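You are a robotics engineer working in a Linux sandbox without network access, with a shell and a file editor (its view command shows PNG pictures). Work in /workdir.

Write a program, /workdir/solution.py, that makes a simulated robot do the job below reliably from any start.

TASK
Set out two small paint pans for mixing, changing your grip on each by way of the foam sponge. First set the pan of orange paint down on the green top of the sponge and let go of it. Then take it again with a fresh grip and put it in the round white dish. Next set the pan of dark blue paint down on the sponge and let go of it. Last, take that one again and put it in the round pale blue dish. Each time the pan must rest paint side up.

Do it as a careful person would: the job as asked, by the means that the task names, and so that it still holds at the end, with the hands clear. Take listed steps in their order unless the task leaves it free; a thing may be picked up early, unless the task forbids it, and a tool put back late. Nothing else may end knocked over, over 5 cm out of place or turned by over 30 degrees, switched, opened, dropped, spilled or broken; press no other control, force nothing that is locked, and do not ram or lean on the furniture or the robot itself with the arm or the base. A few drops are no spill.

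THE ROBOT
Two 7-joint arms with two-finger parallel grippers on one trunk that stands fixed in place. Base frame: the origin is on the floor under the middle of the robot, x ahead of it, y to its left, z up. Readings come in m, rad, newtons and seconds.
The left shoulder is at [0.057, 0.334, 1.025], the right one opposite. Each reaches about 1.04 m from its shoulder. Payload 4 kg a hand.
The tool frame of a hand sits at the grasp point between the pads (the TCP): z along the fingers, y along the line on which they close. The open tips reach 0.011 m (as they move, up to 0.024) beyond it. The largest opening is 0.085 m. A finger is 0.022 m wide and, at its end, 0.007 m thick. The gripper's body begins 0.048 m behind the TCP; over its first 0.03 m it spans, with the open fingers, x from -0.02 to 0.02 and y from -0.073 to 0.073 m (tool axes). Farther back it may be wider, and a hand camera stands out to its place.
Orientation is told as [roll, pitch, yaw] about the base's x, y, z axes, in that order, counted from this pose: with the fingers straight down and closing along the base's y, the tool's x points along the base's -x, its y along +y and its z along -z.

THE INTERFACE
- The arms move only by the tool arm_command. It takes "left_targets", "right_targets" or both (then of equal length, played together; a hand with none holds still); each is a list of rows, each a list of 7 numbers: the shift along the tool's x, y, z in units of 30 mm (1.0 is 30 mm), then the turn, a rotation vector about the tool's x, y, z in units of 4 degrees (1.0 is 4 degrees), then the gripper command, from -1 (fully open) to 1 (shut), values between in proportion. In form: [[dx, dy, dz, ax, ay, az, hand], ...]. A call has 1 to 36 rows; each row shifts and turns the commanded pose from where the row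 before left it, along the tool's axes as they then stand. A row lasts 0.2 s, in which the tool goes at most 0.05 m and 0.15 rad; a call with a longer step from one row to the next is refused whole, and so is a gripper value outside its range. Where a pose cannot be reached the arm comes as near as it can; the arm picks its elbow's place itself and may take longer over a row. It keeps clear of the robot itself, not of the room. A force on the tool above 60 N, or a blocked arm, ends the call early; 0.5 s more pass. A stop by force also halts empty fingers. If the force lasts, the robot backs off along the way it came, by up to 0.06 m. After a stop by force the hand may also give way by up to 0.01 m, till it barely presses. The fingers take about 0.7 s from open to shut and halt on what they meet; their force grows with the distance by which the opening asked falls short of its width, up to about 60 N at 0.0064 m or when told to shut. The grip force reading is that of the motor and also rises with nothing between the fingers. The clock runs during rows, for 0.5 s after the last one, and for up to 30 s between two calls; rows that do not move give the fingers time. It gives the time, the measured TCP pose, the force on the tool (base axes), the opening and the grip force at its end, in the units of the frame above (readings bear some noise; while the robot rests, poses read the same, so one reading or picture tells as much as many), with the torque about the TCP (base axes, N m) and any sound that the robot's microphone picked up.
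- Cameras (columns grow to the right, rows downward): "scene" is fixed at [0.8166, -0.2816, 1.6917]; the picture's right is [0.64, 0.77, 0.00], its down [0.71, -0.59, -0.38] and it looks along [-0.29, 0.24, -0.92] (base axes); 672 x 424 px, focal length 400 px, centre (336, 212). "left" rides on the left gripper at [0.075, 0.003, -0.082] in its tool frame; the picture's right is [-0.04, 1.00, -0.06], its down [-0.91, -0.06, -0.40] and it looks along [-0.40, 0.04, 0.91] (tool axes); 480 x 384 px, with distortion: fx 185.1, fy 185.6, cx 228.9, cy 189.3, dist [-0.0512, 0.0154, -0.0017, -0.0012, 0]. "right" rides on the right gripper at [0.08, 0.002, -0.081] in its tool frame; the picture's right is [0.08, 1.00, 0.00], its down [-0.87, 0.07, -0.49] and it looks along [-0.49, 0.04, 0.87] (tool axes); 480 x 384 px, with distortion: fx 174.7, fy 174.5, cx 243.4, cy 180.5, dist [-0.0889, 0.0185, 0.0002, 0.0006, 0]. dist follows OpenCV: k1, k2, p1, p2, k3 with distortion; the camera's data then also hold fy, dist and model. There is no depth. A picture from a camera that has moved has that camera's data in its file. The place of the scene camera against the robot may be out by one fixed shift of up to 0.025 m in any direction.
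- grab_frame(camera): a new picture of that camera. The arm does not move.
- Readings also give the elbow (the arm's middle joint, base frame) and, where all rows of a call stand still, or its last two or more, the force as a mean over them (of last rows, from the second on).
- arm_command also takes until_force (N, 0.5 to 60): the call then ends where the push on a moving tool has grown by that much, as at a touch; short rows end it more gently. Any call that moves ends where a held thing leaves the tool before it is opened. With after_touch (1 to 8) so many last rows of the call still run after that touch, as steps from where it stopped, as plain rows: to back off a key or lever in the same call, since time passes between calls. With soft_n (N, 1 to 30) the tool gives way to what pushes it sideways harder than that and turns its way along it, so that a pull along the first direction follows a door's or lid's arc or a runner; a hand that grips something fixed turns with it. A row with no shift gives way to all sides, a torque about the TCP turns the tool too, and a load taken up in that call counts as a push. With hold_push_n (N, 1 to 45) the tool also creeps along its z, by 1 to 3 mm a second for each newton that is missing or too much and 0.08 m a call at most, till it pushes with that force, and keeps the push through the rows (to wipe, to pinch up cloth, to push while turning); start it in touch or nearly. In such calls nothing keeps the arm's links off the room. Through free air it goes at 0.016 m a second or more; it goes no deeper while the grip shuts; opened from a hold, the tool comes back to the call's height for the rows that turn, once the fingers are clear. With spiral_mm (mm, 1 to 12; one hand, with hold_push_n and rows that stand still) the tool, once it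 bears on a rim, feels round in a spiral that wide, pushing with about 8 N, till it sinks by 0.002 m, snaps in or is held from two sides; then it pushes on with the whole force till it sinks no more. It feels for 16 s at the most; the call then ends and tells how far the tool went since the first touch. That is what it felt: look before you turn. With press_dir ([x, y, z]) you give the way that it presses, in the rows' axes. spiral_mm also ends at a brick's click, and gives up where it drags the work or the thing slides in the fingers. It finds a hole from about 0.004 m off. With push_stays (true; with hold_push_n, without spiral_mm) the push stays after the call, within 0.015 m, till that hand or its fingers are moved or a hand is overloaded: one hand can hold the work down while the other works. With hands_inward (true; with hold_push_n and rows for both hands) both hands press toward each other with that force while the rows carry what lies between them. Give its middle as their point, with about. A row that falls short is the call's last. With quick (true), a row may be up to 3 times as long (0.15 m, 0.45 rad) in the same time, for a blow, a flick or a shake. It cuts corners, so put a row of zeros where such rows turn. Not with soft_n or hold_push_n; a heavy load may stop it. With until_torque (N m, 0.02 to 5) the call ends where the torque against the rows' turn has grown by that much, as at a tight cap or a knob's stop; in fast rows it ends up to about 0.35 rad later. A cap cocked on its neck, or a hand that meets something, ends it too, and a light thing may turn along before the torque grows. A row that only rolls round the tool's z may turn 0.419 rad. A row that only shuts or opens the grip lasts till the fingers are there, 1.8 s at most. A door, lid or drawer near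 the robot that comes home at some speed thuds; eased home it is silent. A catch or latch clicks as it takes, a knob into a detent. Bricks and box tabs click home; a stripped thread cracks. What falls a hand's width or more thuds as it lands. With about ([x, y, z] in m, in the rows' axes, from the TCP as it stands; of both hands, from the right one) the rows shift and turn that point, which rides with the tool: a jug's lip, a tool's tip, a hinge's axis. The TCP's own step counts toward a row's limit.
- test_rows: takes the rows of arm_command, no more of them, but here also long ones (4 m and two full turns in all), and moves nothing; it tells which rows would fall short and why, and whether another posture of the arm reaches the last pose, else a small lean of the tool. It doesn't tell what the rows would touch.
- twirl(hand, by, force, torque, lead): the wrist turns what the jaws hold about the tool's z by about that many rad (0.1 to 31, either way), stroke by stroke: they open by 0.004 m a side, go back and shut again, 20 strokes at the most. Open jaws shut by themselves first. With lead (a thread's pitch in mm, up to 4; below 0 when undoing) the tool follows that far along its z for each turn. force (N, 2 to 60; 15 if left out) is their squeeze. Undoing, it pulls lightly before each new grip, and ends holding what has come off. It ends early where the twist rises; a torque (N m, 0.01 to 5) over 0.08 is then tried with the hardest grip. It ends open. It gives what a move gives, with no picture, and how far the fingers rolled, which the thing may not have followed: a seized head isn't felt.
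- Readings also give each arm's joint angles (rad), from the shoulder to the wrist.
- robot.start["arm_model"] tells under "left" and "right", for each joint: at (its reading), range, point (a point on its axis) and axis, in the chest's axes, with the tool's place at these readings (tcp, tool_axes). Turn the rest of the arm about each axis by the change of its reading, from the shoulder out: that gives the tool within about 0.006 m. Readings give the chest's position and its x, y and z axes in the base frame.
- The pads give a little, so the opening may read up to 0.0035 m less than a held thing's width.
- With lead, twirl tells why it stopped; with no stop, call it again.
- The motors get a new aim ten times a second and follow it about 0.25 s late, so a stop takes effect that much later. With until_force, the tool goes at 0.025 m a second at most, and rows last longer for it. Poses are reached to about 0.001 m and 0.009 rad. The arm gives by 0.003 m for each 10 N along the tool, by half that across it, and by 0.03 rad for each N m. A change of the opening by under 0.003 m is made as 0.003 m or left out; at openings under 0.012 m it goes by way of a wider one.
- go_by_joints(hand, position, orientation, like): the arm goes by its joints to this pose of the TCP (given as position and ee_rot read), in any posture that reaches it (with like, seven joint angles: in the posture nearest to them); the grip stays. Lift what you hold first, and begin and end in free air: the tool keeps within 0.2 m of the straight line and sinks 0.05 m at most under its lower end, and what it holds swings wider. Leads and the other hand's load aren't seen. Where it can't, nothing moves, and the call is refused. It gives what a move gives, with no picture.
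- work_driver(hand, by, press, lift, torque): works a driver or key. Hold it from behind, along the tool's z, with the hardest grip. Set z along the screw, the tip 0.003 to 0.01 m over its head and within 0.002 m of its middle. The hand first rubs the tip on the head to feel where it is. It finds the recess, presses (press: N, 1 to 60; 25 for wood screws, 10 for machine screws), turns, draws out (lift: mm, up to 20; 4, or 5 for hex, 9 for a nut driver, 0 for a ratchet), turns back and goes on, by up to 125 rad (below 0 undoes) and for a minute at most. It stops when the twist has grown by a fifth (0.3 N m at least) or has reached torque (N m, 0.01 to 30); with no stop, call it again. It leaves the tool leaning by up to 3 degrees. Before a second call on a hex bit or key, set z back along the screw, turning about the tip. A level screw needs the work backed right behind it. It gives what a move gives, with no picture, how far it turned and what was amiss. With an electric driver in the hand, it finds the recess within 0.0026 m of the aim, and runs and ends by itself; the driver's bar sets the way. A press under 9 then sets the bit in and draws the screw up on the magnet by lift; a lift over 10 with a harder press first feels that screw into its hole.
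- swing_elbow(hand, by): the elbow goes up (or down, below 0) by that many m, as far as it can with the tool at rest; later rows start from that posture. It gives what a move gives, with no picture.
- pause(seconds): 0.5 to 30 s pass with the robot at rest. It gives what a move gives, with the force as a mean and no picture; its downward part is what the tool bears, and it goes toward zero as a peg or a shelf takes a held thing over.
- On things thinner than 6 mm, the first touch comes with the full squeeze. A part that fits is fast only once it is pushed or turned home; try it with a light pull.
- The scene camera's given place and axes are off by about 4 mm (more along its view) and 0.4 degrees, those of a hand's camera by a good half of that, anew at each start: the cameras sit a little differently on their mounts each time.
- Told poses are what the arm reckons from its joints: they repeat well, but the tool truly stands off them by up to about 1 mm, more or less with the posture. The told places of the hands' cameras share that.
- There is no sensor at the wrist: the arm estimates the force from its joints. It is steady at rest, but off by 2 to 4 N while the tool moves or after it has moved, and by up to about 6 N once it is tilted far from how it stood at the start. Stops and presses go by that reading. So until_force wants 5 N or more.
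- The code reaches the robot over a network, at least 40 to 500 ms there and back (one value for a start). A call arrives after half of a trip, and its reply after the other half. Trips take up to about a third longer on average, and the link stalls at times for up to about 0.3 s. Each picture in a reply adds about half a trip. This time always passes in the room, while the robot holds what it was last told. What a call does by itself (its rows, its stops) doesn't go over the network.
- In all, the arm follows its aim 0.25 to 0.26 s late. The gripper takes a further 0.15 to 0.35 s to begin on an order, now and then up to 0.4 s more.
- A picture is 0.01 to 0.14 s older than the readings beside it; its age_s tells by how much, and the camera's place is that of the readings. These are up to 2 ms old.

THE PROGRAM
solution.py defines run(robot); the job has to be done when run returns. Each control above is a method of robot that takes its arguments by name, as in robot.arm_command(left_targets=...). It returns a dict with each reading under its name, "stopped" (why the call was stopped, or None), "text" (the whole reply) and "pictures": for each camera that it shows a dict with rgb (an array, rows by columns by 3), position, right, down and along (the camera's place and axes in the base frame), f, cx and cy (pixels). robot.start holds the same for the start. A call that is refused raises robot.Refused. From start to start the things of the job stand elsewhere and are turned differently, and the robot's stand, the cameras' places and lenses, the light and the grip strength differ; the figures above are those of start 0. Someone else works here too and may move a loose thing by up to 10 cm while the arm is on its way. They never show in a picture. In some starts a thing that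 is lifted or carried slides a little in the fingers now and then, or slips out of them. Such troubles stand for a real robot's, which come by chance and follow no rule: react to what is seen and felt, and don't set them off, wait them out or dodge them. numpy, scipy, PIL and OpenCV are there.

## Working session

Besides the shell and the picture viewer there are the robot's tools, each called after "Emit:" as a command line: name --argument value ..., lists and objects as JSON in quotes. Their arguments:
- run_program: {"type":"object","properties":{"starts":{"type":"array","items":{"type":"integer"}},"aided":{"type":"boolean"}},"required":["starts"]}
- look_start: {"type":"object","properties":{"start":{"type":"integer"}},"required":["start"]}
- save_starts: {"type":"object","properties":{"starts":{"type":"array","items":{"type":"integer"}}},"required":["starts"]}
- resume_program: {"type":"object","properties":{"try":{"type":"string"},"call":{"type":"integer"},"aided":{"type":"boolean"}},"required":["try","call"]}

Start 0 reads:
t: 0.0
left_position: [0.5151, 0.3283, 0.9775]
left_ee_rot: [0.002, 0.002, -0.002]
left_ft_force: [0.0, 0.0, 0.0]
left_torque: [0.0, 0.0, 0.0]
left_gripper_width: 0.0851
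left_grip_force: 0.0
left_joint angles: [-0.688, 0.73, -1.25, 1.543, 0.7, 1.381, 2.52]
left_elbow: [0.2669, 0.513, 1.3431]
right_position: [0.4557, -0.0599, 1.0014]
right_ee_rot: [0.0, 0.002, 0.0]
right_ft_force: [0.0, 0.0, 0.0]
right_torque: [0.0, 0.0, 0.0]
right_gripper_width: 0.0851
right_grip_force: 0.1
right_joint angles: [0.372, 0.469, -0.354, 1.424, 0.164, 1.278, 2.403]
right_elbow: [0.2381, -0.267, 1.4009]
chest position: [-0.0001, 0.0001, 1.0248]
chest axes: [[1.0, 0.0, 0.0], [0.0, 1.0, 0.0], [0.0, 0.0, 1.0]]
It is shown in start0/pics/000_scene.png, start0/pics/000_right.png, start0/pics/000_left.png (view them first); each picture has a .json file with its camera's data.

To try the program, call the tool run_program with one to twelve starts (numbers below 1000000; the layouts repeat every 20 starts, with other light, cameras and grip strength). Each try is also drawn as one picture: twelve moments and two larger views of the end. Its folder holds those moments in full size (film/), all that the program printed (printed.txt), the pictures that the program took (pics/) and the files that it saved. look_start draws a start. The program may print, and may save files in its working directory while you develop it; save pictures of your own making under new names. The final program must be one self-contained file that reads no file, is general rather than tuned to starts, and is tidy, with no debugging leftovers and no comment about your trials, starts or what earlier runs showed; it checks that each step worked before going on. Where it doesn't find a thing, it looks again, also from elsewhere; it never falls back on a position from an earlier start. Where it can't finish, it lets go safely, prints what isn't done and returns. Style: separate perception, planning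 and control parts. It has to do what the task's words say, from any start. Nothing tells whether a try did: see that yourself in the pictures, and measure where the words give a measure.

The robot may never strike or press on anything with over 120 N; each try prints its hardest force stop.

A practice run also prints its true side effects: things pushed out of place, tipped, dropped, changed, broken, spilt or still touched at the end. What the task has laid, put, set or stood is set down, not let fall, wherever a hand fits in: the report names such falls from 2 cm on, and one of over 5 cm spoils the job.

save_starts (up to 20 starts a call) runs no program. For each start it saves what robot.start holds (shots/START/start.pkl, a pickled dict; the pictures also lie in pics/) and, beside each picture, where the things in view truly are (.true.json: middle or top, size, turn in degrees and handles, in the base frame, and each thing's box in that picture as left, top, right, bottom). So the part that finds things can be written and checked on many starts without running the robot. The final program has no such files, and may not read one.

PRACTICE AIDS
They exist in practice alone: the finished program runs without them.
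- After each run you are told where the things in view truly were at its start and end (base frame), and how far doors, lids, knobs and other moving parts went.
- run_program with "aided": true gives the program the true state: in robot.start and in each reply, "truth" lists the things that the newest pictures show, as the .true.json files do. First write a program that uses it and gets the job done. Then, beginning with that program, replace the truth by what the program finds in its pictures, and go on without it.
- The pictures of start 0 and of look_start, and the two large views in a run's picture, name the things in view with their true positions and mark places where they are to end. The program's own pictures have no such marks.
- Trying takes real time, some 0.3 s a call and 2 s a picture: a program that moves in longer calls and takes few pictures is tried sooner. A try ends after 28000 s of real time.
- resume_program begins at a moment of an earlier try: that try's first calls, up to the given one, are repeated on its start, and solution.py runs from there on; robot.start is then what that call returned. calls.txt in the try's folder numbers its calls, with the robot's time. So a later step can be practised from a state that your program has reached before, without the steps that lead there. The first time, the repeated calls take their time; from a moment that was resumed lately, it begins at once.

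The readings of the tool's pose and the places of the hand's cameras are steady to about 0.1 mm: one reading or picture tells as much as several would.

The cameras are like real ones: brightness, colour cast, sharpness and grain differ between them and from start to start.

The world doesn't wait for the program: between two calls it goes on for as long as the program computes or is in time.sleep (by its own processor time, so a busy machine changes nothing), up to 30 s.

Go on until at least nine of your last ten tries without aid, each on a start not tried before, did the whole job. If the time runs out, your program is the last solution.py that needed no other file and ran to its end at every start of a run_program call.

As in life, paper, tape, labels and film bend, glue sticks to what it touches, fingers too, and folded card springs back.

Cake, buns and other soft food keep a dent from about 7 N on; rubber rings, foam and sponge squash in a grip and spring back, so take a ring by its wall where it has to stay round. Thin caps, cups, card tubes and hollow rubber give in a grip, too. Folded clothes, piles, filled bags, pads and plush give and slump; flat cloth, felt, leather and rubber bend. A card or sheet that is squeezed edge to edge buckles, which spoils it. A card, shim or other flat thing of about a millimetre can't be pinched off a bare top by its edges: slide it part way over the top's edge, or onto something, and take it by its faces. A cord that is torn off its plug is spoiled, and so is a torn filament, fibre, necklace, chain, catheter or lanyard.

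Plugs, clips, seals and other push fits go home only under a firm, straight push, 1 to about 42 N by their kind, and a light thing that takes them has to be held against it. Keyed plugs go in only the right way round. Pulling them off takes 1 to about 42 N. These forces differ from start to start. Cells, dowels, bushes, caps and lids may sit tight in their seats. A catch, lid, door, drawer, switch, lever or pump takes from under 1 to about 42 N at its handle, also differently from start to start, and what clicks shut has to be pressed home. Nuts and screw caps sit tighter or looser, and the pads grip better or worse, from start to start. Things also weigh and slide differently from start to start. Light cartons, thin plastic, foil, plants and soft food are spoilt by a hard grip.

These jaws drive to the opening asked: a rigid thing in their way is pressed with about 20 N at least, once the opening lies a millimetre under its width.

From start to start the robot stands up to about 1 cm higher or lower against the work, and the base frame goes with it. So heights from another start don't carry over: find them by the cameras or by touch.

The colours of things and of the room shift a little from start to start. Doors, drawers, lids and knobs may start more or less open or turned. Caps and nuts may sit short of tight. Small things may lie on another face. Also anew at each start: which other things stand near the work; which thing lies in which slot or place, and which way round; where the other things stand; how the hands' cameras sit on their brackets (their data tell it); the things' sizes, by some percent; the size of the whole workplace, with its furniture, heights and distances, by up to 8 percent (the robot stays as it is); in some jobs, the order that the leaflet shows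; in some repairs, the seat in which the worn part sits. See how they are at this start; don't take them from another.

```bash
cd /workdir; ls -laR . | head -50; for f in start0/pics/*.json; do echo $f; cat $f; echo; done; nproc; free -g; python3 -c "import cv2, scipy, numpy; print(cv2.__version__, scipy.__version__, numpy.__version__)"
```

```text
.:
total 16
drwxr-xr-x  4 agent agent 4096 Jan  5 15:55 .
drwxr-xr-x 22 root  root  4096 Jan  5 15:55 ..
drwxr-xr-x  2 agent agent 4096 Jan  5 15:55 pics
drwxr-xr-x  3 agent agent 4096 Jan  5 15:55 start0

./pics:
total 8
drwxr-xr-x 2 agent agent 4096 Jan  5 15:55 .
drwxr-xr-x 4 agent agent 4096 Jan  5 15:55 ..

./start0:
total 12
drwxr-xr-x 3 agent agent 4096 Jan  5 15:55 .
drwxr-xr-x 4 agent agent 4096 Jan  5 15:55 ..
drwxr-xr-x 2 agent agent 4096 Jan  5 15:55 pics

./start0/pics:
total 1108
drwxr-xr-x 2 agent agent   4096 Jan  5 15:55 .
drwxr-xr-x 3 agent agent   4096 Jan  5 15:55 ..
-rw-r--r-- 1 agent agent    278 Jan  1  1970 000_left.json
-rw-r--r-- 1 agent agent 304366 Jan  1  1970 000_left.png
-rw-r--r-- 1 agent agent    277 Jan  1  1970 000_right.json
-rw-r--r-- 1 agent agent 310596 Jan  1  1970 000_right.png
-rw-r--r-- 1 agent agent    197 Jan  1  1970 000_scene.json
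-rw-r--r-- 1 agent agent 493610 Jan  1  1970 000_scene.png
start0/pics/000_left.json
{"position": [0.4403, 0.3303, 1.0589], "right": [0.0382, 0.9972, 0.0651], "down": [0.9151, -0.0611, 0.3988], "along": [0.4016, 0.0443, -0.9147], "f": 185.1, "cx": 228.9, "cy": 189.3, "fy": 185.6, "dist": [-0.0512, 0.0154, -0.0017, -0.0012, 0], "model": "radial", "age_s": 0.051}
start0/pics/000_right.json
{"position": [0.3755, -0.0583, 1.0827], "right": [-0.0801, 0.9968, 0.0014], "down": [0.8709, 0.0693, 0.4865], "along": [0.4848, 0.0402, -0.8737], "f": 174.7, "cx": 243.4, "cy": 180.5, "fy": 174.5, "dist": [-0.0889, 0.0185, 0.0002, 0.0006, 0], "model": "radial", "age_s": 0.041}
start0/pics/000_scene.json
{"position": [0.8166, -0.2816, 1.6917], "right": [0.6412, 0.7674, 0.0], "down": [0.7095, -0.5928, -0.381], "along": [-0.2924, 0.2443, -0.9246], "f": 399.6, "cx": 336.0, "cy": 212.0, "age_s": 0.028}
2
               total        used        free      shared  buff/cache   available
Mem:               3           0           3           0           0           3
Swap:              0           0           0
4.12.0 1.16.1 2.3.5
```

View /workdir/start0/pics/000_scene.png

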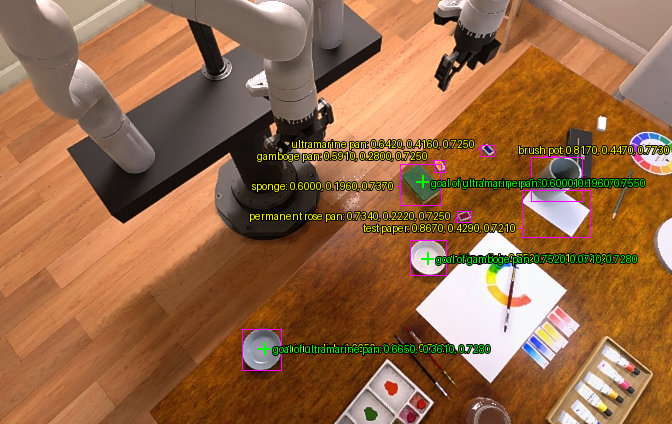

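View /workdir/start0/pics/000_right.png

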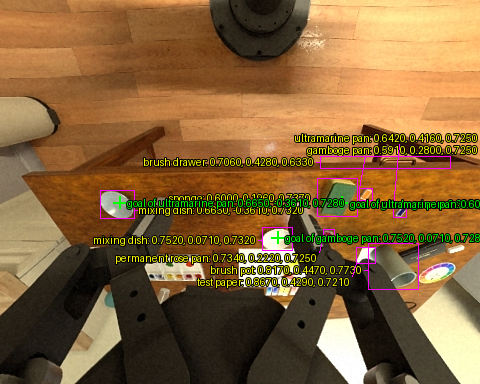

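View /workdir/start0/pics/000_left.png

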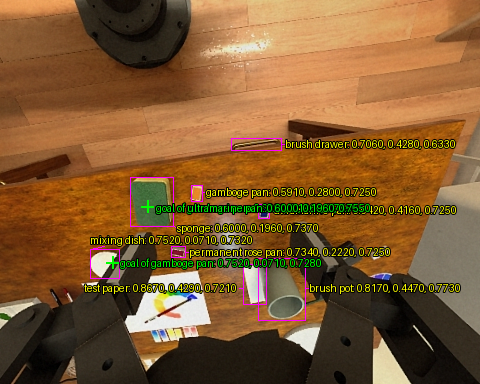

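Emit:
save_starts --starts '[0,1,2,3,4,5,6,7,8,9,10,11,12,13,14,15,16,17,18,19]'

```text
shots/0: start.pkl, pics/000_scene.true.json, pics/000_right.true.json, pics/000_left.true.json
shots/1: start.pkl, pics/000_scene.true.json, pics/000_right.true.json, pics/000_left.true.json
shots/2: start.pkl, pics/000_scene.true.json, pics/000_right.true.json, pics/000_left.true.json
shots/3: start.pkl, pics/000_scene.true.json, pics/000_right.true.json, pics/000_left.true.json
shots/4: start.pkl, pics/000_scene.true.json, pics/000_right.true.json, pics/000_left.true.json
shots/5: start.pkl, pics/000_scene.true.json, pics/000_right.true.json, pics/000_left.true.json
shots/6: start.pkl, pics/000_scene.true.json, pics/000_right.true.json, pics/000_left.true.json
shots/7: start.pkl, pics/000_scene.true.json, pics/000_right.true.json, pics/000_left.true.json
shots/8: start.pkl, pics/000_scene.true.json, pics/000_right.true.json, pics/000_left.true.json
shots/9: start.pkl, pics/000_scene.true.json, pics/000_right.true.json, pics/000_left.true.json
shots/10: start.pkl, pics/000_scene.true.json, pics/000_right.true.json, pics/000_left.true.json
shots/11: start.pkl, pics/000_scene.true.json, pics/000_right.true.json, pics/000_left.true.json
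shots/12: start.pkl, pics/000_scene.true.json, pics/000_right.true.json, pics/000_left.true.json
shots/13: start.pkl, pics/000_scene.true.json, pics/000_right.true.json, pics/000_left.true.json
shots/14: start.pkl, pics/000_scene.true.json, pics/000_right.true.json, pics/000_left.true.json
shots/15: start.pkl, pics/000_scene.true.json, pics/000_right.true.json, pics/000_left.true.json
shots/16: start.pkl, pics/000_scene.true.json, pics/000_right.true.json, pics/000_left.true.json
shots/17: start.pkl, pics/000_scene.true.json, pics/000_right.true.json, pics/000_left.true.json
shots/18: start.pkl, pics/000_scene.true.json, pics/000_right.true.json, pics/000_left.true.json
shots/19: start.pkl, pics/000_scene.true.json, pics/000_right.true.json, pics/000_left.true.json
```

```bash
cd /workdir; ls shots/0 shots/0/pics; cat shots/0/pics/000_scene.true.json; echo; cat shots/0/pics/000_left.true.json; python3 -c "
import pickle
s=pickle.load(open('shots/0/start.pkl','rb'))
for k,v in s.items():
    if k=='pictures':
        for c,p in v.items(): print(c,{a:(b if a!='rgb' else b.shape) for a,b in p.items()})
    else: print(k, repr(v))
"
```

```text
shots/0:
pics
start.pkl

shots/0/pics:
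000_left.json
000_left.png
000_left.true.json
000_right.json
000_right.png
000_right.true.json
000_scene.json
000_scene.png
000_scene.true.json
{"time_s": 0.0, "things": [{"name": "gamboge pan", "centre": [0.591, 0.28, 0.725], "size": [0.018, 0.029, 0.009], "yaw": 75.0, "tilt": 0, "foot_top_z": [0.721, 0.73], "box": [434, 160, 445, 172]}, {"name": "sponge", "centre": [0.6, 0.196, 0.737], "corners": [[0.645, 0.221, 0.738], [0.559, 0.228, 0.749], [0.555, 0.171, 0.724], [0.641, 0.164, 0.724]], "top_z": 0.752, "box": [400, 164, 441, 205]}, {"name": "mixing dish", "centre": [0.752, 0.071, 0.732], "size": [0.087, 0.084, 0.022], "yaw": -150.0, "tilt": 0, "foot_top_z": [0.721, 0.743], "box": [410, 240, 446, 275]}, {"name": "ultramarine pan", "centre": [0.642, 0.416, 0.725], "size": [0.018, 0.029, 0.009], "yaw": -96.0, "tilt": 0, "foot_top_z": [0.721, 0.73], "box": [481, 145, 494, 156]}, {"name": "mixing dish", "centre": [0.665, -0.361, 0.732], "size": [0.087, 0.084, 0.022], "yaw": 39.0, "tilt": 0, "foot_top_z": [0.721, 0.743], "box": [242, 329, 281, 370]}, {"name": "permanent rose pan", "centre": [0.734, 0.222, 0.725], "size": [0.018, 0.029, 0.009], "yaw": -19.0, "tilt": 0, "foot_top_z": [0.721, 0.73], "box": [457, 211, 471, 222]}, {"name": "brush pot", "centre": [0.817, 0.447, 0.773], "size": [0.076, 0.076, 0.102], "yaw": -5.0, "tilt": 0, "foot_top_z": [0.721, 0.824], "box": [531, 157, 582, 201]}, {"name": "brush drawer", "centre": [0.706, 0.428, 0.633], "handles": [[0.514, 0.41, 0.647]], "moves": "slides", "axis": [-1.0, -0.09, 0.0], "now": 0.0, "shut_open": [0.0, 0.317]}, {"name": "test paper", "centre": [0.867, 0.429, 0.721], "corners": [[0.946, 0.392, 0.721], [0.932, 0.487, 0.721], [0.789, 0.466, 0.721], [0.803, 0.371, 0.721]], "top_z": 0.721, "own_corners": [[0.789, 0.466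, 0.721], [0.803, 0.371, 0.721], [0.946, 0.392, 0.721], [0.932, 0.487, 0.721]], "lies_open": 1.0, "box": [522, 190, 590, 237]}]}
{"time_s": 0.0, "things": [{"name": "gamboge pan", "centre": [0.591, 0.28, 0.725], "size": [0.018, 0.029, 0.009], "yaw": 75.0, "tilt": 0, "foot_top_z": [0.721, 0.73], "box": [191, 185, 202, 201]}, {"name": "sponge", "centre": [0.6, 0.196, 0.737], "corners": [[0.645, 0.221, 0.738], [0.559, 0.228, 0.749], [0.555, 0.171, 0.724], [0.641, 0.164, 0.724]], "top_z": 0.752, "box": [130, 177, 173, 226]}, {"name": "mixing dish", "centre": [0.752, 0.071, 0.732], "size": [0.087, 0.084, 0.022], "yaw": -150.0, "tilt": 0, "foot_top_z": [0.721, 0.743], "box": [90, 249, 119, 278]}, {"name": "ultramarine pan", "centre": [0.642, 0.416, 0.725], "size": [0.018, 0.029, 0.009], "yaw": -96.0, "tilt": 0, "foot_top_z": [0.721, 0.73], "box": [258, 204, 269, 218]}, {"name": "mixing dish", "centre": [0.665, -0.361, 0.732], "size": [0.087, 0.084, 0.022], "yaw": 39.0, "tilt": 0, "foot_top_z": [0.721, 0.743]}, {"name": "permanent rose pan", "centre": [0.734, 0.222, 0.725], "size": [0.018, 0.029, 0.009], "yaw": -19.0, "tilt": 0, "foot_top_z": [0.721, 0.73], "box": [171, 246, 185, 257]}, {"name": "brush pot", "centre": [0.817, 0.447, 0.773], "size": [0.076, 0.076, 0.102], "yaw": -5.0, "tilt": 0, "foot_top_z": [0.721, 0.824], "box": [258, 258, 305, 320]}, {"name": "brush drawer", "centre": [0.706, 0.428, 0.633], "handles": [[0.514, 0.41, 0.647]], "moves": "slides", "axis": [-1.0, -0.09, 0.0], "now": 0.0, "shut_open": [0.0, 0.317], "box": [231, 138, 281, 150]}, {"name": "test paper", "centre": [0.867, 0.429, 0.721], "corners": [[0.946, 0.392, 0.721], [0.932, 0.487, 0.721], [0.789, 0.466, 0.721], [0.803, 0.371, 0.721]], "top_z": 0.721, "own_corners": [[0.789, 0.466, 0.721], [0.803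, 0.371, 0.721], [0.946, 0.392, 0.721], [0.932, 0.487, 0.721]], "lies_open": 1.0, "box": [243, 264, 266, 304]}]}stopped None
text 't: 0.0\nleft_position: [0.5151, 0.3283, 0.9775]\nleft_ee_rot: [0.002, 0.002, -0.002]\nleft_ft_force: [0.0, 0.0, 0.0]\nleft_torque: [0.0, 0.0, 0.0]\nleft_gripper_width: 0.0851\nleft_grip_force: 0.0\nleft_joint angles: [-0.688, 0.73, -1.25, 1.543, 0.7, 1.381, 2.52]\nleft_elbow: [0.2669, 0.513, 1.3431]\nright_position: [0.4557, -0.0599, 1.0014]\nright_ee_rot: [0.0, 0.002, 0.0]\nright_ft_force: [0.0, 0.0, 0.0]\nright_torque: [0.0, 0.0, 0.0]\nright_gripper_width: 0.0851\nright_grip_force: 0.1\nright_joint angles: [0.372, 0.469, -0.354, 1.424, 0.164, 1.278, 2.403]\nright_elbow: [0.2381, -0.267, 1.4009]\nchest position: [-0.0001, 0.0001, 1.0248]\nchest axes: [[1.0, 0.0, 0.0], [0.0, 1.0, 0.0], [0.0, 0.0, 1.0]]'
t 0.0
left_position [0.5151, 0.3283, 0.9775]
left_ee_rot [0.002, 0.002, -0.002]
left_ft_force [0.0, 0.0, 0.0]
left_torque [0.0, 0.0, 0.0]
left_gripper_width 0.0851
left_grip_force 0.0
left_joint angles [-0.688, 0.73, -1.25, 1.543, 0.7, 1.381, 2.52]
left_elbow [0.2669, 0.513, 1.3431]
right_position [0.4557, -0.0599, 1.0014]
right_ee_rot [0.0, 0.002, 0.0]
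right_ft_force [0.0, 0.0, 0.0]
right_torque [0.0, 0.0, 0.0]
right_gripper_width 0.0851
right_grip_force 0.1
right_joint angles [0.372, 0.469, -0.354, 1.424, 0.164, 1.278, 2.403]
right_elbow [0.2381, -0.267, 1.4009]
chest position [-0.0001, 0.0001, 1.0248]
chest axes [[1.0, 0.0, 0.0], [0.0, 1.0, 0.0], [0.0, 0.0, 1.0]]
scene {'position': array([ 0.8166, -0.2816,  1.6917]), 'right': array([0.6412, 0.7674, 0.    ]), 'down': array([ 0.7095, -0.5928, -0.381 ]), 'along': array([-0.2924,  0.2443, -0.9246]), 'f': 399.6, 'cx': 336.0, 'cy': 212.0, 'age_s': 0.028, 'rgb': (424, 672, 3)}
right {'position': array([ 0.3755, -0.0583,  1.0827]), 'right': array([-0.0801,  0.9968,  0.0014]), 'down': array([0.8709, 0.0693, 0.4865]), 'along': array([ 0.4848,  0.0402, -0.8737]), 'f': 174.7, 'cx': 243.4, 'cy': 180.5, 'fy': 174.5, 'dist': array([-0.0889,  0.0185,  0.0002,  0.0006,  0.    ]), 'model': 'radial', 'age_s': 0.041, 'rgb': (384, 480, 3)}
left {'position': array([0.4403, 0.3303, 1.0589]), 'right': array([0.0382, 0.9972, 0.0651]), 'down': array([ 0.9151, -0.0611,  0.3988]), 'along': array([ 0.4016,  0.0443, -0.9147]), 'f': 185.1, 'cx': 228.9, 'cy': 189.3, 'fy': 185.6, 'dist': array([-0.0512,  0.0154, -0.0017, -0.0012,  0.    ]), 'model': 'radial', 'age_s': 0.051, 'rgb': (384, 480, 3)}
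arm_model {'left': {'at': [-0.68749, 0.7292, -1.24948, 1.54339, 0.70005, 1.38143, 2.52095], 'range': [[-3.05433, 3.05433], [-2.19911, 2.19911], [-3.05433, 3.05433], [0.03491, 2.53073], [-3.05433, 3.05433], [-2.04204, 2.04204], [-3.05433, 3.05433]], 'point': [[0.06, 0.33, -0.1284], [0.0566, 0.3342, 0.0], [0.1609, 0.428, 0.1569], [0.267, 0.5126, 0.3178], [0.4311, 0.3889, 0.2822], [0.5155, 0.3282, 0.2621], [0.5153, 0.3283, 0.0947]], 'axis': [[0.0, 0.0, -1.0], [-0.6347, 0.7728, 0.0], [0.5149, 0.4229, 0.7457], [0.3464, 0.693, -0.6322], [0.798, -0.572, -0.1899], [0.5827, 0.8127, 0.0004], [-0.0011, 0.0013, -1.0]], 'slides': [False, False, False, False, False, False, False], 'tcp': [0.5151, 0.3285, -0.0474], 'tool_axes': [[-1.0, 0.0013, 0.0011], [0.0013, 1.0, 0.0013], [-0.0011, 0.0013, -1.0]]}, 'right': {'at': [0.37106, 0.46949, -0.35465, 1.42454, 0.16493, 1.2781, 2.40297], 'range': [[-3.05433, 3.05433], [-2.19911, 2.19911], [-3.05433, 3.05433], [0.03491, 2.53073], [-3.05433, 3.05433], [-2.04204, 2.04204], [-3.05433, 3.05433]], 'point': [[0.06, -0.33, -0.1284], [0.0619, -0.335, 0.0], [0.153, -0.3064, 0.1876], [0.2377, -0.2671, 0.3762], [0.3812, -0.128, 0.3169], [0.4561, -0.0596, 0.2862], [0.4558, -0.0596, 0.1187]], 'axis': [[0.0, 0.0, 1.0], [-0.3626, 0.932, 0.0], [-0.4216, -0.164, -0.8918], [-0.6286, 0.7617, 0.1571], [-0.708, -0.6441, 0.2897], [-0.6729, 0.7397, 0.0001], [0.001, 0.0008, 1.0]], 'slides': [False, False, False, False, False, False, False], 'tcp': [0.4557, -0.0597, -0.0233], 'tool_axes': [[-1.0, 0.0005, 0.001], [0.0005, 1.0, -0.0008], [-0.001, -0.0008, -1.0]]}}
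```

```bash
cd /workdir; cat > dump.py <<'E'
import json,pickle,sys
for i in range(20):
    s=pickle.load(open(f'shots/{i}/start.pkl','rb'))
    p=s['pictures']['scene']
    print('==',i,'L',s['left_position'],s['left_ee_rot'],'R',s['right_position'],'cam',p['position'],p['along'],p['f'])
    T={}
    for c in ['scene','left','right']:
        for t in json.load(open(f'shots/{i}/pics/000_{c}.true.json'))['things']:
            T.setdefault((t['name'],tuple(t['centre'])),t)
    for (n,c),t in sorted(T.items()):
        if n in('brush drawer','test paper'): continue
        print('  ',n,c,t.get('size'),t.get('yaw'),t.get('tilt'),t.get('foot_top_z',t.get('top_z')))
E
python3 dump.py
python3 - <<'E'
import pickle,numpy as np,cv2
for k in range(0,20,4):
    ims=[pickle.load(open(f'/workdir/shots/{i}/start.pkl','rb'))['pictures']['scene']['rgb'] for i in range(k,k+4)]
    m=np.vstack([np.hstack(ims[:2]),np.hstack(ims[2:])])
    cv2.imwrite(f'/tmp/m{k}.png',m[...,::-1])
E
```

```text
== 0 L [0.5151, 0.3283, 0.9775] [0.002, 0.002, -0.002] R [0.4557, -0.0599, 1.0014] cam [ 0.8166 -0.2816  1.6917] [-0.2924  0.2443 -0.9246] 399.6
   brush pot (0.817, 0.447, 0.773) [0.076, 0.076, 0.102] -5.0 0 [0.721, 0.824]
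   gamboge pan (0.591, 0.28, 0.725) [0.018, 0.029, 0.009] 75.0 0 [0.721, 0.73]
   mixing dish (0.665, -0.361, 0.732) [0.087, 0.084, 0.022] 39.0 0 [0.721, 0.743]
   mixing dish (0.752, 0.071, 0.732) [0.087, 0.084, 0.022] -150.0 0 [0.721, 0.743]
   permanent rose pan (0.734, 0.222, 0.725) [0.018, 0.029, 0.009] -19.0 0 [0.721, 0.73]
   sponge (0.6, 0.196, 0.737) None None None 0.752
   ultramarine pan (0.642, 0.416, 0.725) [0.018, 0.029, 0.009] -96.0 0 [0.721, 0.73]
== 1 L [0.5194, 0.3503, 1.0079] [0.0, 0.0, 0.0] R [0.5279, -0.1286, 1.0067] cam [ 0.5886 -0.086   1.8396] [ 0.0252  0.1035 -0.9943] 371.7
   gamboge pan (0.653, 0.305, 0.79) [0.02, 0.031, 0.01] -108.0 0 [0.785, 0.795]
   measuring jug (0.676, 0.55, 0.86) [0.169, 0.117, 0.151] -91.0 0 [0.785, 0.936]
   mixing dish (0.683, -0.097, 0.797) [0.094, 0.091, 0.024] 173.0 0 [0.785, 0.809]
   mixing dish (0.786, -0.327, 0.797) [0.094, 0.091, 0.024] -86.0 0 [0.785, 0.809]
   paint drawer (0.753, -0.272, 0.69) None None None None
   permanent rose pan (0.757, 0.198, 0.79) [0.02, 0.031, 0.01] -27.0 0 [0.785, 0.795]
   sponge (0.612, 0.126, 0.802) None None None 0.818
   ultramarine pan (0.681, 0.361, 0.79) [0.02, 0.031, 0.01] -34.0 0 [0.785, 0.795]
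== 2 L [0.5189, 0.3517, 1.0205] [0.0, 0.0, -0.002] R [0.5167, -0.1671, 0.9861] cam [0.4491 0.1629 1.6641] [ 0.1836 -0.0876 -0.9791] 490.9
   brush pot (0.76, -0.304, 0.755) [0.076, 0.076, 0.092] 78.0 0 [0.708, 0.801]
   gamboge pan (0.61, 0.201, 0.713) [0.018, 0.028, 0.009] 161.0 0 [0.708, 0.717]
   kitchen roll (0.815, 0.376, 0.809) [0.104, 0.104, 0.201] -131.0 0 [0.708, 0.91]
   measuring jug (0.686, 0.595, 0.775) [0.165, 0.114, 0.133] -94.0 0 [0.708, 0.842]
   mixing dish (0.733, -0.148, 0.719) [0.085, 0.083, 0.022] -164.0 0 [0.708, 0.73]
   mixing dish (0.733, -0.009, 0.719) [0.085, 0.083, 0.022] 107.0 0 [0.708, 0.73]
   paint drawer (0.774, -0.199, 0.622) None None None None
   permanent rose pan (0.765, 0.237, 0.713) [0.018, 0.028, 0.009] -72.0 0 [0.708, 0.717]
   sponge (0.606, 0.109, 0.724) None None None 0.738
   ultramarine pan (0.666, 0.367, 0.713) [0.018, 0.028, 0.009] 106.0 0 [0.708, 0.717]
== 3 L [0.4695, 0.2733, 1.0565] [0.0, 0.0, -0.002] R [0.5064, -0.197, 1.0524] cam [0.8906 0.0543 1.7541] [-0.3303  0.0077 -0.9438] 582.5
   brush pot (0.809, -0.379, 0.865) [0.078, 0.078, 0.115] -140.0 0 [0.808, 0.923]
   gamboge pan (0.718, 0.257, 0.813) [0.02, 0.032, 0.01] -59.0 0 [0.808, 0.817]
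   mixing dish (0.69, -0.245, 0.82) [0.096, 0.094, 0.025] -38.0 0 [0.808, 0.833]
   mixing dish (0.777, -0.043, 0.82) [0.096, 0.094, 0.025] -160.0 0 [0.808, 0.833]
   permanent rose pan (0.816, 0.196, 0.813) [0.02, 0.032, 0.01] -2.0 0 [0.808, 0.817]
   sponge (0.661, 0.095, 0.825) None None None 0.842
   ultramarine pan (0.756, 0.36, 0.813) [0.02, 0.032, 0.01] 3.0 0 [0.808, 0.817]
== 4 L [0.4513, 0.0844, 1.068] [-0.003, 0.003, 0.002] R [0.4166, -0.1953, 1.109] cam [0.7377 0.1817 1.7953] [-0.1808 -0.2802 -0.9428] 394.1
   gamboge pan (0.62, 0.11, 0.811) [0.02, 0.032, 0.01] 75.0 0 [0.806, 0.816]
   mixing dish (0.639, -0.258, 0.819) [0.097, 0.094, 0.025] -73.0 0 [0.806, 0.832]
   mixing dish (0.699, -0.469, 0.819) [0.097, 0.094, 0.025] -21.0 0 [0.806, 0.832]
   permanent rose pan (0.811, 0.105, 0.811) [0.02, 0.032, 0.01] -14.0 0 [0.806, 0.816]
   sponge (0.664, -0.048, 0.824) None None None 0.841
   ultramarine pan (0.747, 0.242, 0.811) [0.02, 0.032, 0.01] -136.0 0 [0.806, 0.816]
== 5 L [0.5295, 0.3354, 1.0152] [0.0, 0.0, -0.002] R [0.4459, -0.1123, 1.0645] cam [0.9549 0.1343 2.1136] [-0.3133 -0.1101 -0.9433] 582.5
   gamboge pan (0.616, 0.214, 0.783) [0.02, 0.031, 0.01] 124.0 0 [0.778, 0.788]
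   mixing dish (0.618, -0.034, 0.79) [0.094, 0.092, 0.024] 24.0 0 [0.778, 0.802]
   mixing dish (0.755, -0.287, 0.79) [0.094, 0.092, 0.024] 56.0 0 [0.778, 0.802]
   permanent rose pan (0.734, 0.24, 0.783) [0.02, 0.031, 0.01] -65.0 0 [0.778, 0.788]
   sponge (0.567, 0.097, 0.795) None None None 0.811
   ultramarine pan (0.653, 0.371, 0.783) [0.02, 0.031, 0.01] -42.0 0 [0.778, 0.788]
== 6 L [0.5064, 0.1975, 0.9937] [0.0, 0.0, 0.002] R [0.5375, -0.3241, 0.95] cam [ 0.8154 -0.3054  1.6725] [-0.2164  0.2651 -0.9396] 396.7
   black paintbrush (0.891, -0.18, 0.726) [0.165, 0.007, 0.007] -6.0 30 [0.72, 0.731]
   gamboge pan (0.584, 0.136, 0.726) [0.018, 0.029, 0.009] -167.0 0 [0.722, 0.731]
   measuring jug (0.671, 0.428, 0.797) [0.156, 0.108, 0.15] 27.0 0 [0.722, 0.872]
   mixing dish (0.632, -0.424, 0.733) [0.086, 0.084, 0.022] -144.0 0 [0.722, 0.744]
   mixing dish (0.71, -0.127, 0.733) [0.086, 0.084, 0.022] 157.0 0 [0.722, 0.744]
   mixing palette (0.895, -0.374, 0.729) [0.215, 0.129, 0.014] -91.0 0 [0.722, 0.736]
   paint drawer (0.734, -0.293, 0.634) None None None None
   permanent rose pan (0.783, 0.14, 0.726) [0.018, 0.029, 0.009] -93.0 0 [0.722, 0.731]
   small paintbrush (0.892, -0.228, 0.725) [0.158, 0.007, 0.007] -9.0 1 [0.721, 0.729]
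   sponge (0.61, 0.009, 0.738) None None None 0.753
   ultramarine pan (0.755, 0.192, 0.726) [0.018, 0.029, 0.009] 179.0 0 [0.722, 0.731]
== 7 L [0.532, 0.332, 0.9724] [0.0, 0.0, 0.0] R [0.5317, -0.1125, 1.0227] cam [0.7307 0.1867 1.6285] [-0.1733 -0.1151 -0.9781] 525.2
   gamboge pan (0.629, 0.195, 0.711) [0.018, 0.028, 0.009] 154.0 0 [0.707, 0.715]
   kitchen roll (0.695, 0.525, 0.811) [0.099, 0.099, 0.209] 119.0 0 [0.707, 0.916]
   mixing dish (0.653, 0.023, 0.718) [0.084, 0.082, 0.022] -60.0 0 [0.707, 0.729]
   mixing dish (0.69, -0.14, 0.718) [0.084, 0.082, 0.022] 40.0 0 [0.707, 0.729]
   permanent rose pan (0.767, 0.242, 0.711) [0.018, 0.028, 0.009] -88.0 0 [0.707, 0.715]
   sponge (0.696, 0.189, 0.722) None None None 0.736
   ultramarine pan (0.696, 0.368, 0.711) [0.018, 0.028, 0.009] 65.0 0 [0.707, 0.715]
== 8 L [0.4844, 0.2465, 1.0579] [0.0, -0.002, 0.002] R [0.434, -0.1524, 1.0847] cam [0.8613 0.0359 1.8242] [-0.2674 -0.0749 -0.9607] 551.6
   gamboge pan (0.7, 0.219, 0.799) [0.02, 0.032, 0.01] 147.0 0 [0.794, 0.804]
   mixing dish (0.732, -0.13, 0.807) [0.095, 0.092, 0.025] 180.0 0 [0.794, 0.819]
   mixing dish (0.734, -0.391, 0.807) [0.095, 0.092, 0.025] 104.0 0 [0.794, 0.819]
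   permanent rose pan (0.833, 0.17, 0.799) [0.02, 0.032, 0.01] -15.0 0 [0.794, 0.804]
   sponge (0.687, 0.017, 0.812) None None None 0.828
   ultramarine pan (0.758, 0.368, 0.799) [0.02, 0.032, 0.01] 28.0 0 [0.794, 0.804]
== 9 L [0.4885, 0.2394, 1.0299] [-0.001, -0.002, 0.0] R [0.5065, -0.1967, 1.0026] cam [ 0.7635 -0.0131  1.8181] [-0.2092 -0.0967 -0.9731] 582.5
   black paintbrush (0.888, -0.227, 0.777) [0.177, 0.008, 0.008] -10.0 30 [0.771, 0.783]
   brush pot (0.585, -0.248, 0.823) [0.076, 0.076, 0.1] -14.0 0 [0.773, 0.874]
   gamboge pan (0.613, 0.242, 0.778) [0.02, 0.031, 0.009] -88.0 0 [0.773, 0.783]
   measuring jug (0.639, 0.503, 0.846) [0.181, 0.125, 0.145] -144.0 0 [0.773, 0.918]
   mixing dish (0.668, -0.108, 0.785) [0.092, 0.09, 0.024] 75.0 0 [0.773, 0.797]
   mixing dish (0.72, -0.427, 0.785) [0.092, 0.09, 0.024] -44.0 0 [0.773, 0.797]
   paint drawer (0.73, -0.315, 0.679) None None None None
   permanent rose pan (0.737, 0.136, 0.778) [0.02, 0.031, 0.009] -56.0 0 [0.773, 0.783]
   small paintbrush (0.894, -0.203, 0.777) [0.169, 0.007, 0.007] -8.0 1 [0.772, 0.781]
   sponge (0.592, 0.084, 0.79) None None None 0.806
   ultramarine pan (0.667, 0.3, 0.778) [0.02, 0.031, 0.009] 99.0 0 [0.773, 0.783]
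== 10 L [0.4721, 0.2692, 1.0909] [0.0, 0.0, -0.002] R [0.5052, -0.2003, 0.993] cam [ 0.6703 -0.1115  1.8259] [-0.1135  0.0764 -0.9906] 475.6
   black paintbrush (0.858, -0.19, 0.78) [0.178, 0.008, 0.008] -4.0 30 [0.773, 0.786]
   gamboge pan (0.654, 0.259, 0.78) [0.02, 0.031, 0.01] 26.0 0 [0.776, 0.785]
   mixing dish (0.608, -0.05, 0.788) [0.093, 0.091, 0.024] -110.0 0 [0.776, 0.8]
   mixing dish (0.639, -0.396, 0.788) [0.093, 0.091, 0.024] 38.0 0 [0.776, 0.8]
   paint drawer (0.729, -0.266, 0.681) None None None None
   permanent rose pan (0.764, 0.203, 0.78) [0.02, 0.031, 0.01] -54.0 0 [0.776, 0.785]
   small paintbrush (0.872, -0.141, 0.779) [0.171, 0.007, 0.007] -10.0 1 [0.775, 0.784]
   sponge (0.625, 0.149, 0.792) None None None 0.809
   ultramarine pan (0.69, 0.353, 0.78) [0.02, 0.031, 0.01] -104.0 0 [0.776, 0.785]
== 11 L [0.4712, 0.2706, 1.0242] [0.0, 0.0, 0.0] R [0.4336, -0.1532, 1.0507] cam [0.7055 0.1563 1.7782] [-0.1647 -0.1713 -0.9714] 428.0
   gamboge pan (0.581, 0.208, 0.805) [0.02, 0.032, 0.01] -51.0 0 [0.8, 0.81]
   mixing dish (0.566, -0.106, 0.812) [0.095, 0.093, 0.025] -166.0 0 [0.8, 0.825]
   mixing dish (0.672, -0.264, 0.812) [0.095, 0.093, 0.025] 122.0 0 [0.8, 0.825]
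   permanent rose pan (0.775, 0.156, 0.805) [0.02, 0.032, 0.01] -104.0 0 [0.8, 0.81]
   sponge (0.611, 0.056, 0.817) None None None 0.834
   ultramarine pan (0.701, 0.303, 0.805) [0.02, 0.032, 0.01] 180.0 0 [0.8, 0.81]
== 12 L [0.4257, 0.1745, 1.0781] [0.0, 0.0, 0.004] R [0.5133, -0.1792, 1.0148] cam [ 0.6735 -0.205   1.7162] [-0.0559  0.2446 -0.968 ] 457.9
   brush pot (0.758, -0.408, 0.835) [0.079, 0.079, 0.118] 25.0 0 [0.776, 0.895]
   gamboge pan (0.67, 0.167, 0.781) [0.02, 0.031, 0.01] -91.0 0 [0.776, 0.786]
   mixing dish (0.601, -0.114, 0.788) [0.094, 0.092, 0.024] 103.0 0 [0.776, 0.801]
   mixing dish (0.749, -0.222, 0.788) [0.094, 0.092, 0.024] 9.0 0 [0.776, 0.801]
   paint drawer (0.739, -0.295, 0.681) None None None None
   permanent rose pan (0.749, 0.178, 0.781) [0.02, 0.031, 0.01] -18.0 0 [0.776, 0.786]
   sponge (0.658, 0.02, 0.793) None None None 0.809
   ultramarine pan (0.71, 0.254, 0.781) [0.02, 0.031, 0.01] -92.0 0 [0.776, 0.786]
== 13 L [0.3516, 0.7009, 0.9961] [0.0, 0.0, 0.0] R [0.4506, -0.0894, 1.0755] cam [0.9002 0.2271 1.8818] [-0.3425 -0.0553 -0.9379] 493.4
   brush pot (0.735, 0.573, 0.828) [0.077, 0.077, 0.108] 142.0 0 [0.774, 0.882]
   gamboge pan (0.697, 0.322, 0.778) [0.02, 0.031, 0.009] -76.0 0 [0.774, 0.783]
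   mixing dish (0.686, -0.037, 0.786) [0.092, 0.09, 0.024] -6.0 0 [0.774, 0.798]
   mixing dish (0.733, -0.267, 0.786) [0.092, 0.09, 0.024] -14.0 0 [0.774, 0.798]
   sponge (0.593, 0.106, 0.79) None None None 0.806
   ultramarine pan (0.745, 0.375, 0.778) [0.02, 0.031, 0.009] -112.0 0 [0.774, 0.783]
== 14 L [0.5829, 0.2261, 0.934] [0.0, 0.0, 0.0] R [0.5204, -0.1565, 0.9455] cam [ 0.6135 -0.145   1.7039] [-0.0269  0.0808 -0.9964] 420.8
   brush pot (0.748, 0.421, 0.77) [0.073, 0.073, 0.103] -79.0 0 [0.718, 0.821]
   colour wheel sheet (0.925, 0.071, 0.718) None None None 0.718
   gamboge pan (0.641, 0.138, 0.722) [0.018, 0.029, 0.009] 34.0 0 [0.718, 0.727]
   mixing dish (0.606, -0.062, 0.729) [0.086, 0.084, 0.022] 18.0 0 [0.718, 0.74]
   mixing dish (0.66, -0.327, 0.729) [0.086, 0.084, 0.022] 71.0 0 [0.718, 0.74]
   paint drawer (0.759, -0.247, 0.63) None None None None
   paint tin lid (0.83, 0.538, 0.737) None None None None
   permanent rose pan (0.74, 0.183, 0.722) [0.018, 0.029, 0.009] -53.0 0 [0.718, 0.727]
   round paintbrush (0.952, 0.102, 0.722) [0.157, 0.008, 0.008] 121.0 1 [0.717, 0.728]
   sponge (0.707, 0.022, 0.734) None None None 0.749
   ultramarine pan (0.731, 0.269, 0.722) [0.018, 0.029, 0.009] 99.0 0 [0.718, 0.727]
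== 15 L [0.5182, 0.1619, 1.0192] [0.0, 0.0, -0.005] R [0.4994, -0.2141, 1.0273] cam [0.8321 0.1246 1.7903] [-0.2588 -0.2138 -0.942 ] 420.3
   gamboge pan (0.702, 0.112, 0.802) [0.02, 0.032, 0.01] -90.0 0 [0.797, 0.807]
   kitchen roll (0.93, 0.302, 0.919) [0.111, 0.111, 0.242] -41.0 0 [0.797, 1.04]
   mixing dish (0.562, -0.292, 0.809) [0.095, 0.092, 0.025] 116.0 0 [0.797, 0.821]
   mixing dish (0.688, -0.45, 0.809) [0.095, 0.092, 0.025] -99.0 0 [0.797, 0.821]
   paint drawer (0.711, -0.358, 0.7) None None None None
   permanent rose pan (0.786, 0.12, 0.802) [0.02, 0.032, 0.01] -15.0 0 [0.797, 0.807]
   small paintbrush (0.878, -0.263, 0.8) [0.173, 0.008, 0.008] -6.0 1 [0.796, 0.805]
   sponge (0.607, 0.056, 0.814) None None None 0.83
   ultramarine pan (0.765, 0.265, 0.802) [0.02, 0.032, 0.01] 20.0 0 [0.797, 0.807]
== 16 L [0.4972, 0.3821, 0.9769] [0.0, -0.002, 0.0] R [0.5367, -0.0856, 0.9588] cam [0.4375 0.044  1.6543] [ 0.2077  0.0709 -0.9756] 551.3
   gamboge pan (0.621, 0.252, 0.703) [0.018, 0.028, 0.009] 166.0 0 [0.699, 0.707]
   measuring jug (0.752, -0.379, 0.764) [0.15, 0.104, 0.131] -114.0 0 [0.699, 0.83]
   mixing dish (0.647, 0.008, 0.71) [0.084, 0.082, 0.022] 94.0 0 [0.699, 0.72]
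   mixing dish (0.748, -0.129, 0.71) [0.084, 0.082, 0.022] 1.0 0 [0.699, 0.72]
   paint drawer (0.808, -0.161, 0.614) None None None None
   permanent rose pan (0.778, 0.264, 0.703) [0.018, 0.028, 0.009] 1.0 0 [0.699, 0.707]
   sponge (0.664, 0.168, 0.714) None None None 0.728
   ultramarine pan (0.714, 0.402, 0.703) [0.018, 0.028, 0.009] -28.0 0 [0.699, 0.707]
== 17 L [0.5567, 0.2884, 0.974] [0.0, 0.0, 0.0] R [0.5128, -0.1794, 0.9898] cam [0.764  0.1464 1.6623] [-0.1671 -0.1089 -0.9799] 524.8
   gamboge pan (0.642, 0.265, 0.737) [0.018, 0.029, 0.009] 73.0 0 [0.732, 0.741]
   kitchen roll (0.898, 0.367, 0.836) [0.102, 0.102, 0.207] -133.0 0 [0.733, 0.94]
   mixing dish (0.623, -0.253, 0.744) [0.087, 0.085, 0.023] -164.0 0 [0.732, 0.755]
   mixing dish (0.76, -0.203, 0.744) [0.087, 0.085, 0.023] 179.0 0 [0.732, 0.755]
   paint drawer (0.777, -0.26, 0.644) None None None None
   permanent rose pan (0.79, 0.166, 0.737) [0.018, 0.029, 0.009] -41.0 0 [0.732, 0.741]
   sponge (0.658, 0.055, 0.748) None None None 0.763
   ultramarine pan (0.775, 0.272, 0.737) [0.018, 0.029, 0.009] 48.0 0 [0.732, 0.741]
== 18 L [0.5816, 0.338, 0.9591] [0.0, 0.0, -0.002] R [0.5333, -0.1044, 0.9554] cam [ 0.634  -0.2146  1.5864] [-0.0431  0.3474 -0.9367] 469.7
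   gamboge pan (0.654, 0.224, 0.704) [0.018, 0.028, 0.008] 75.0 0 [0.7, 0.708]
   measuring jug (0.951, 0.304, 0.772) [0.166, 0.115, 0.143] -124.0 0 [0.7, 0.844]
   mixing dish (0.751, -0.141, 0.71) [0.083, 0.081, 0.022] 104.0 0 [0.7, 0.721]
   mixing dish (0.776, 0.039, 0.71) [0.083, 0.081, 0.022] -49.0 0 [0.7, 0.721]
   paint drawer (0.79, -0.237, 0.615) None None None None
   permanent rose pan (0.812, 0.178, 0.704) [0.018, 0.028, 0.008] -95.0 0 [0.7, 0.708]
   sponge (0.65, 0.137, 0.715) None None None 0.729
   ultramarine pan (0.754, 0.306, 0.704) [0.018, 0.028, 0.008] 57.0 0 [0.7, 0.708]
== 19 L [0.5541, 0.3231, 0.946] [0.0, 0.0, -0.002] R [0.5167, -0.1671, 0.9867] cam [0.8564 0.1112 1.6501] [-0.3292 -0.0868 -0.9403] 582.5
   gamboge pan (0.706, 0.176, 0.737) [0.018, 0.029, 0.009] 12.0 0 [0.733, 0.742]
   kitchen roll (0.657, 0.472, 0.839) [0.107, 0.107, 0.212] -172.0 0 [0.733, 0.945]
   measuring jug (0.705, -0.456, 0.802) [0.164, 0.113, 0.139] -5.0 0 [0.733, 0.871]
   mixing dish (0.658, -0.051, 0.744) [0.087, 0.085, 0.023] 108.0 0 [0.733, 0.755]
   mixing dish (0.66, -0.221, 0.744) [0.087, 0.085, 0.023] -134.0 0 [0.733, 0.755]
   paint drawer (0.767, -0.246, 0.644) None None None None
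   paint tin (0.884, 0.539, 0.74) [0.145, 0.06, 0.015] -93.0 0 [0.733, 0.747]
   paint tin lid (0.883, 0.539, 0.752) None None None None
   permanent rose pan (0.767, 0.196, 0.737) [0.018, 0.029, 0.009] -35.0 0 [0.733, 0.742]
   sponge (0.697, 0.084, 0.748) None None None 0.763
   ultramarine pan (0.733, 0.335, 0.737) [0.018, 0.029, 0.009] -162.0 0 [0.733, 0.742]
```

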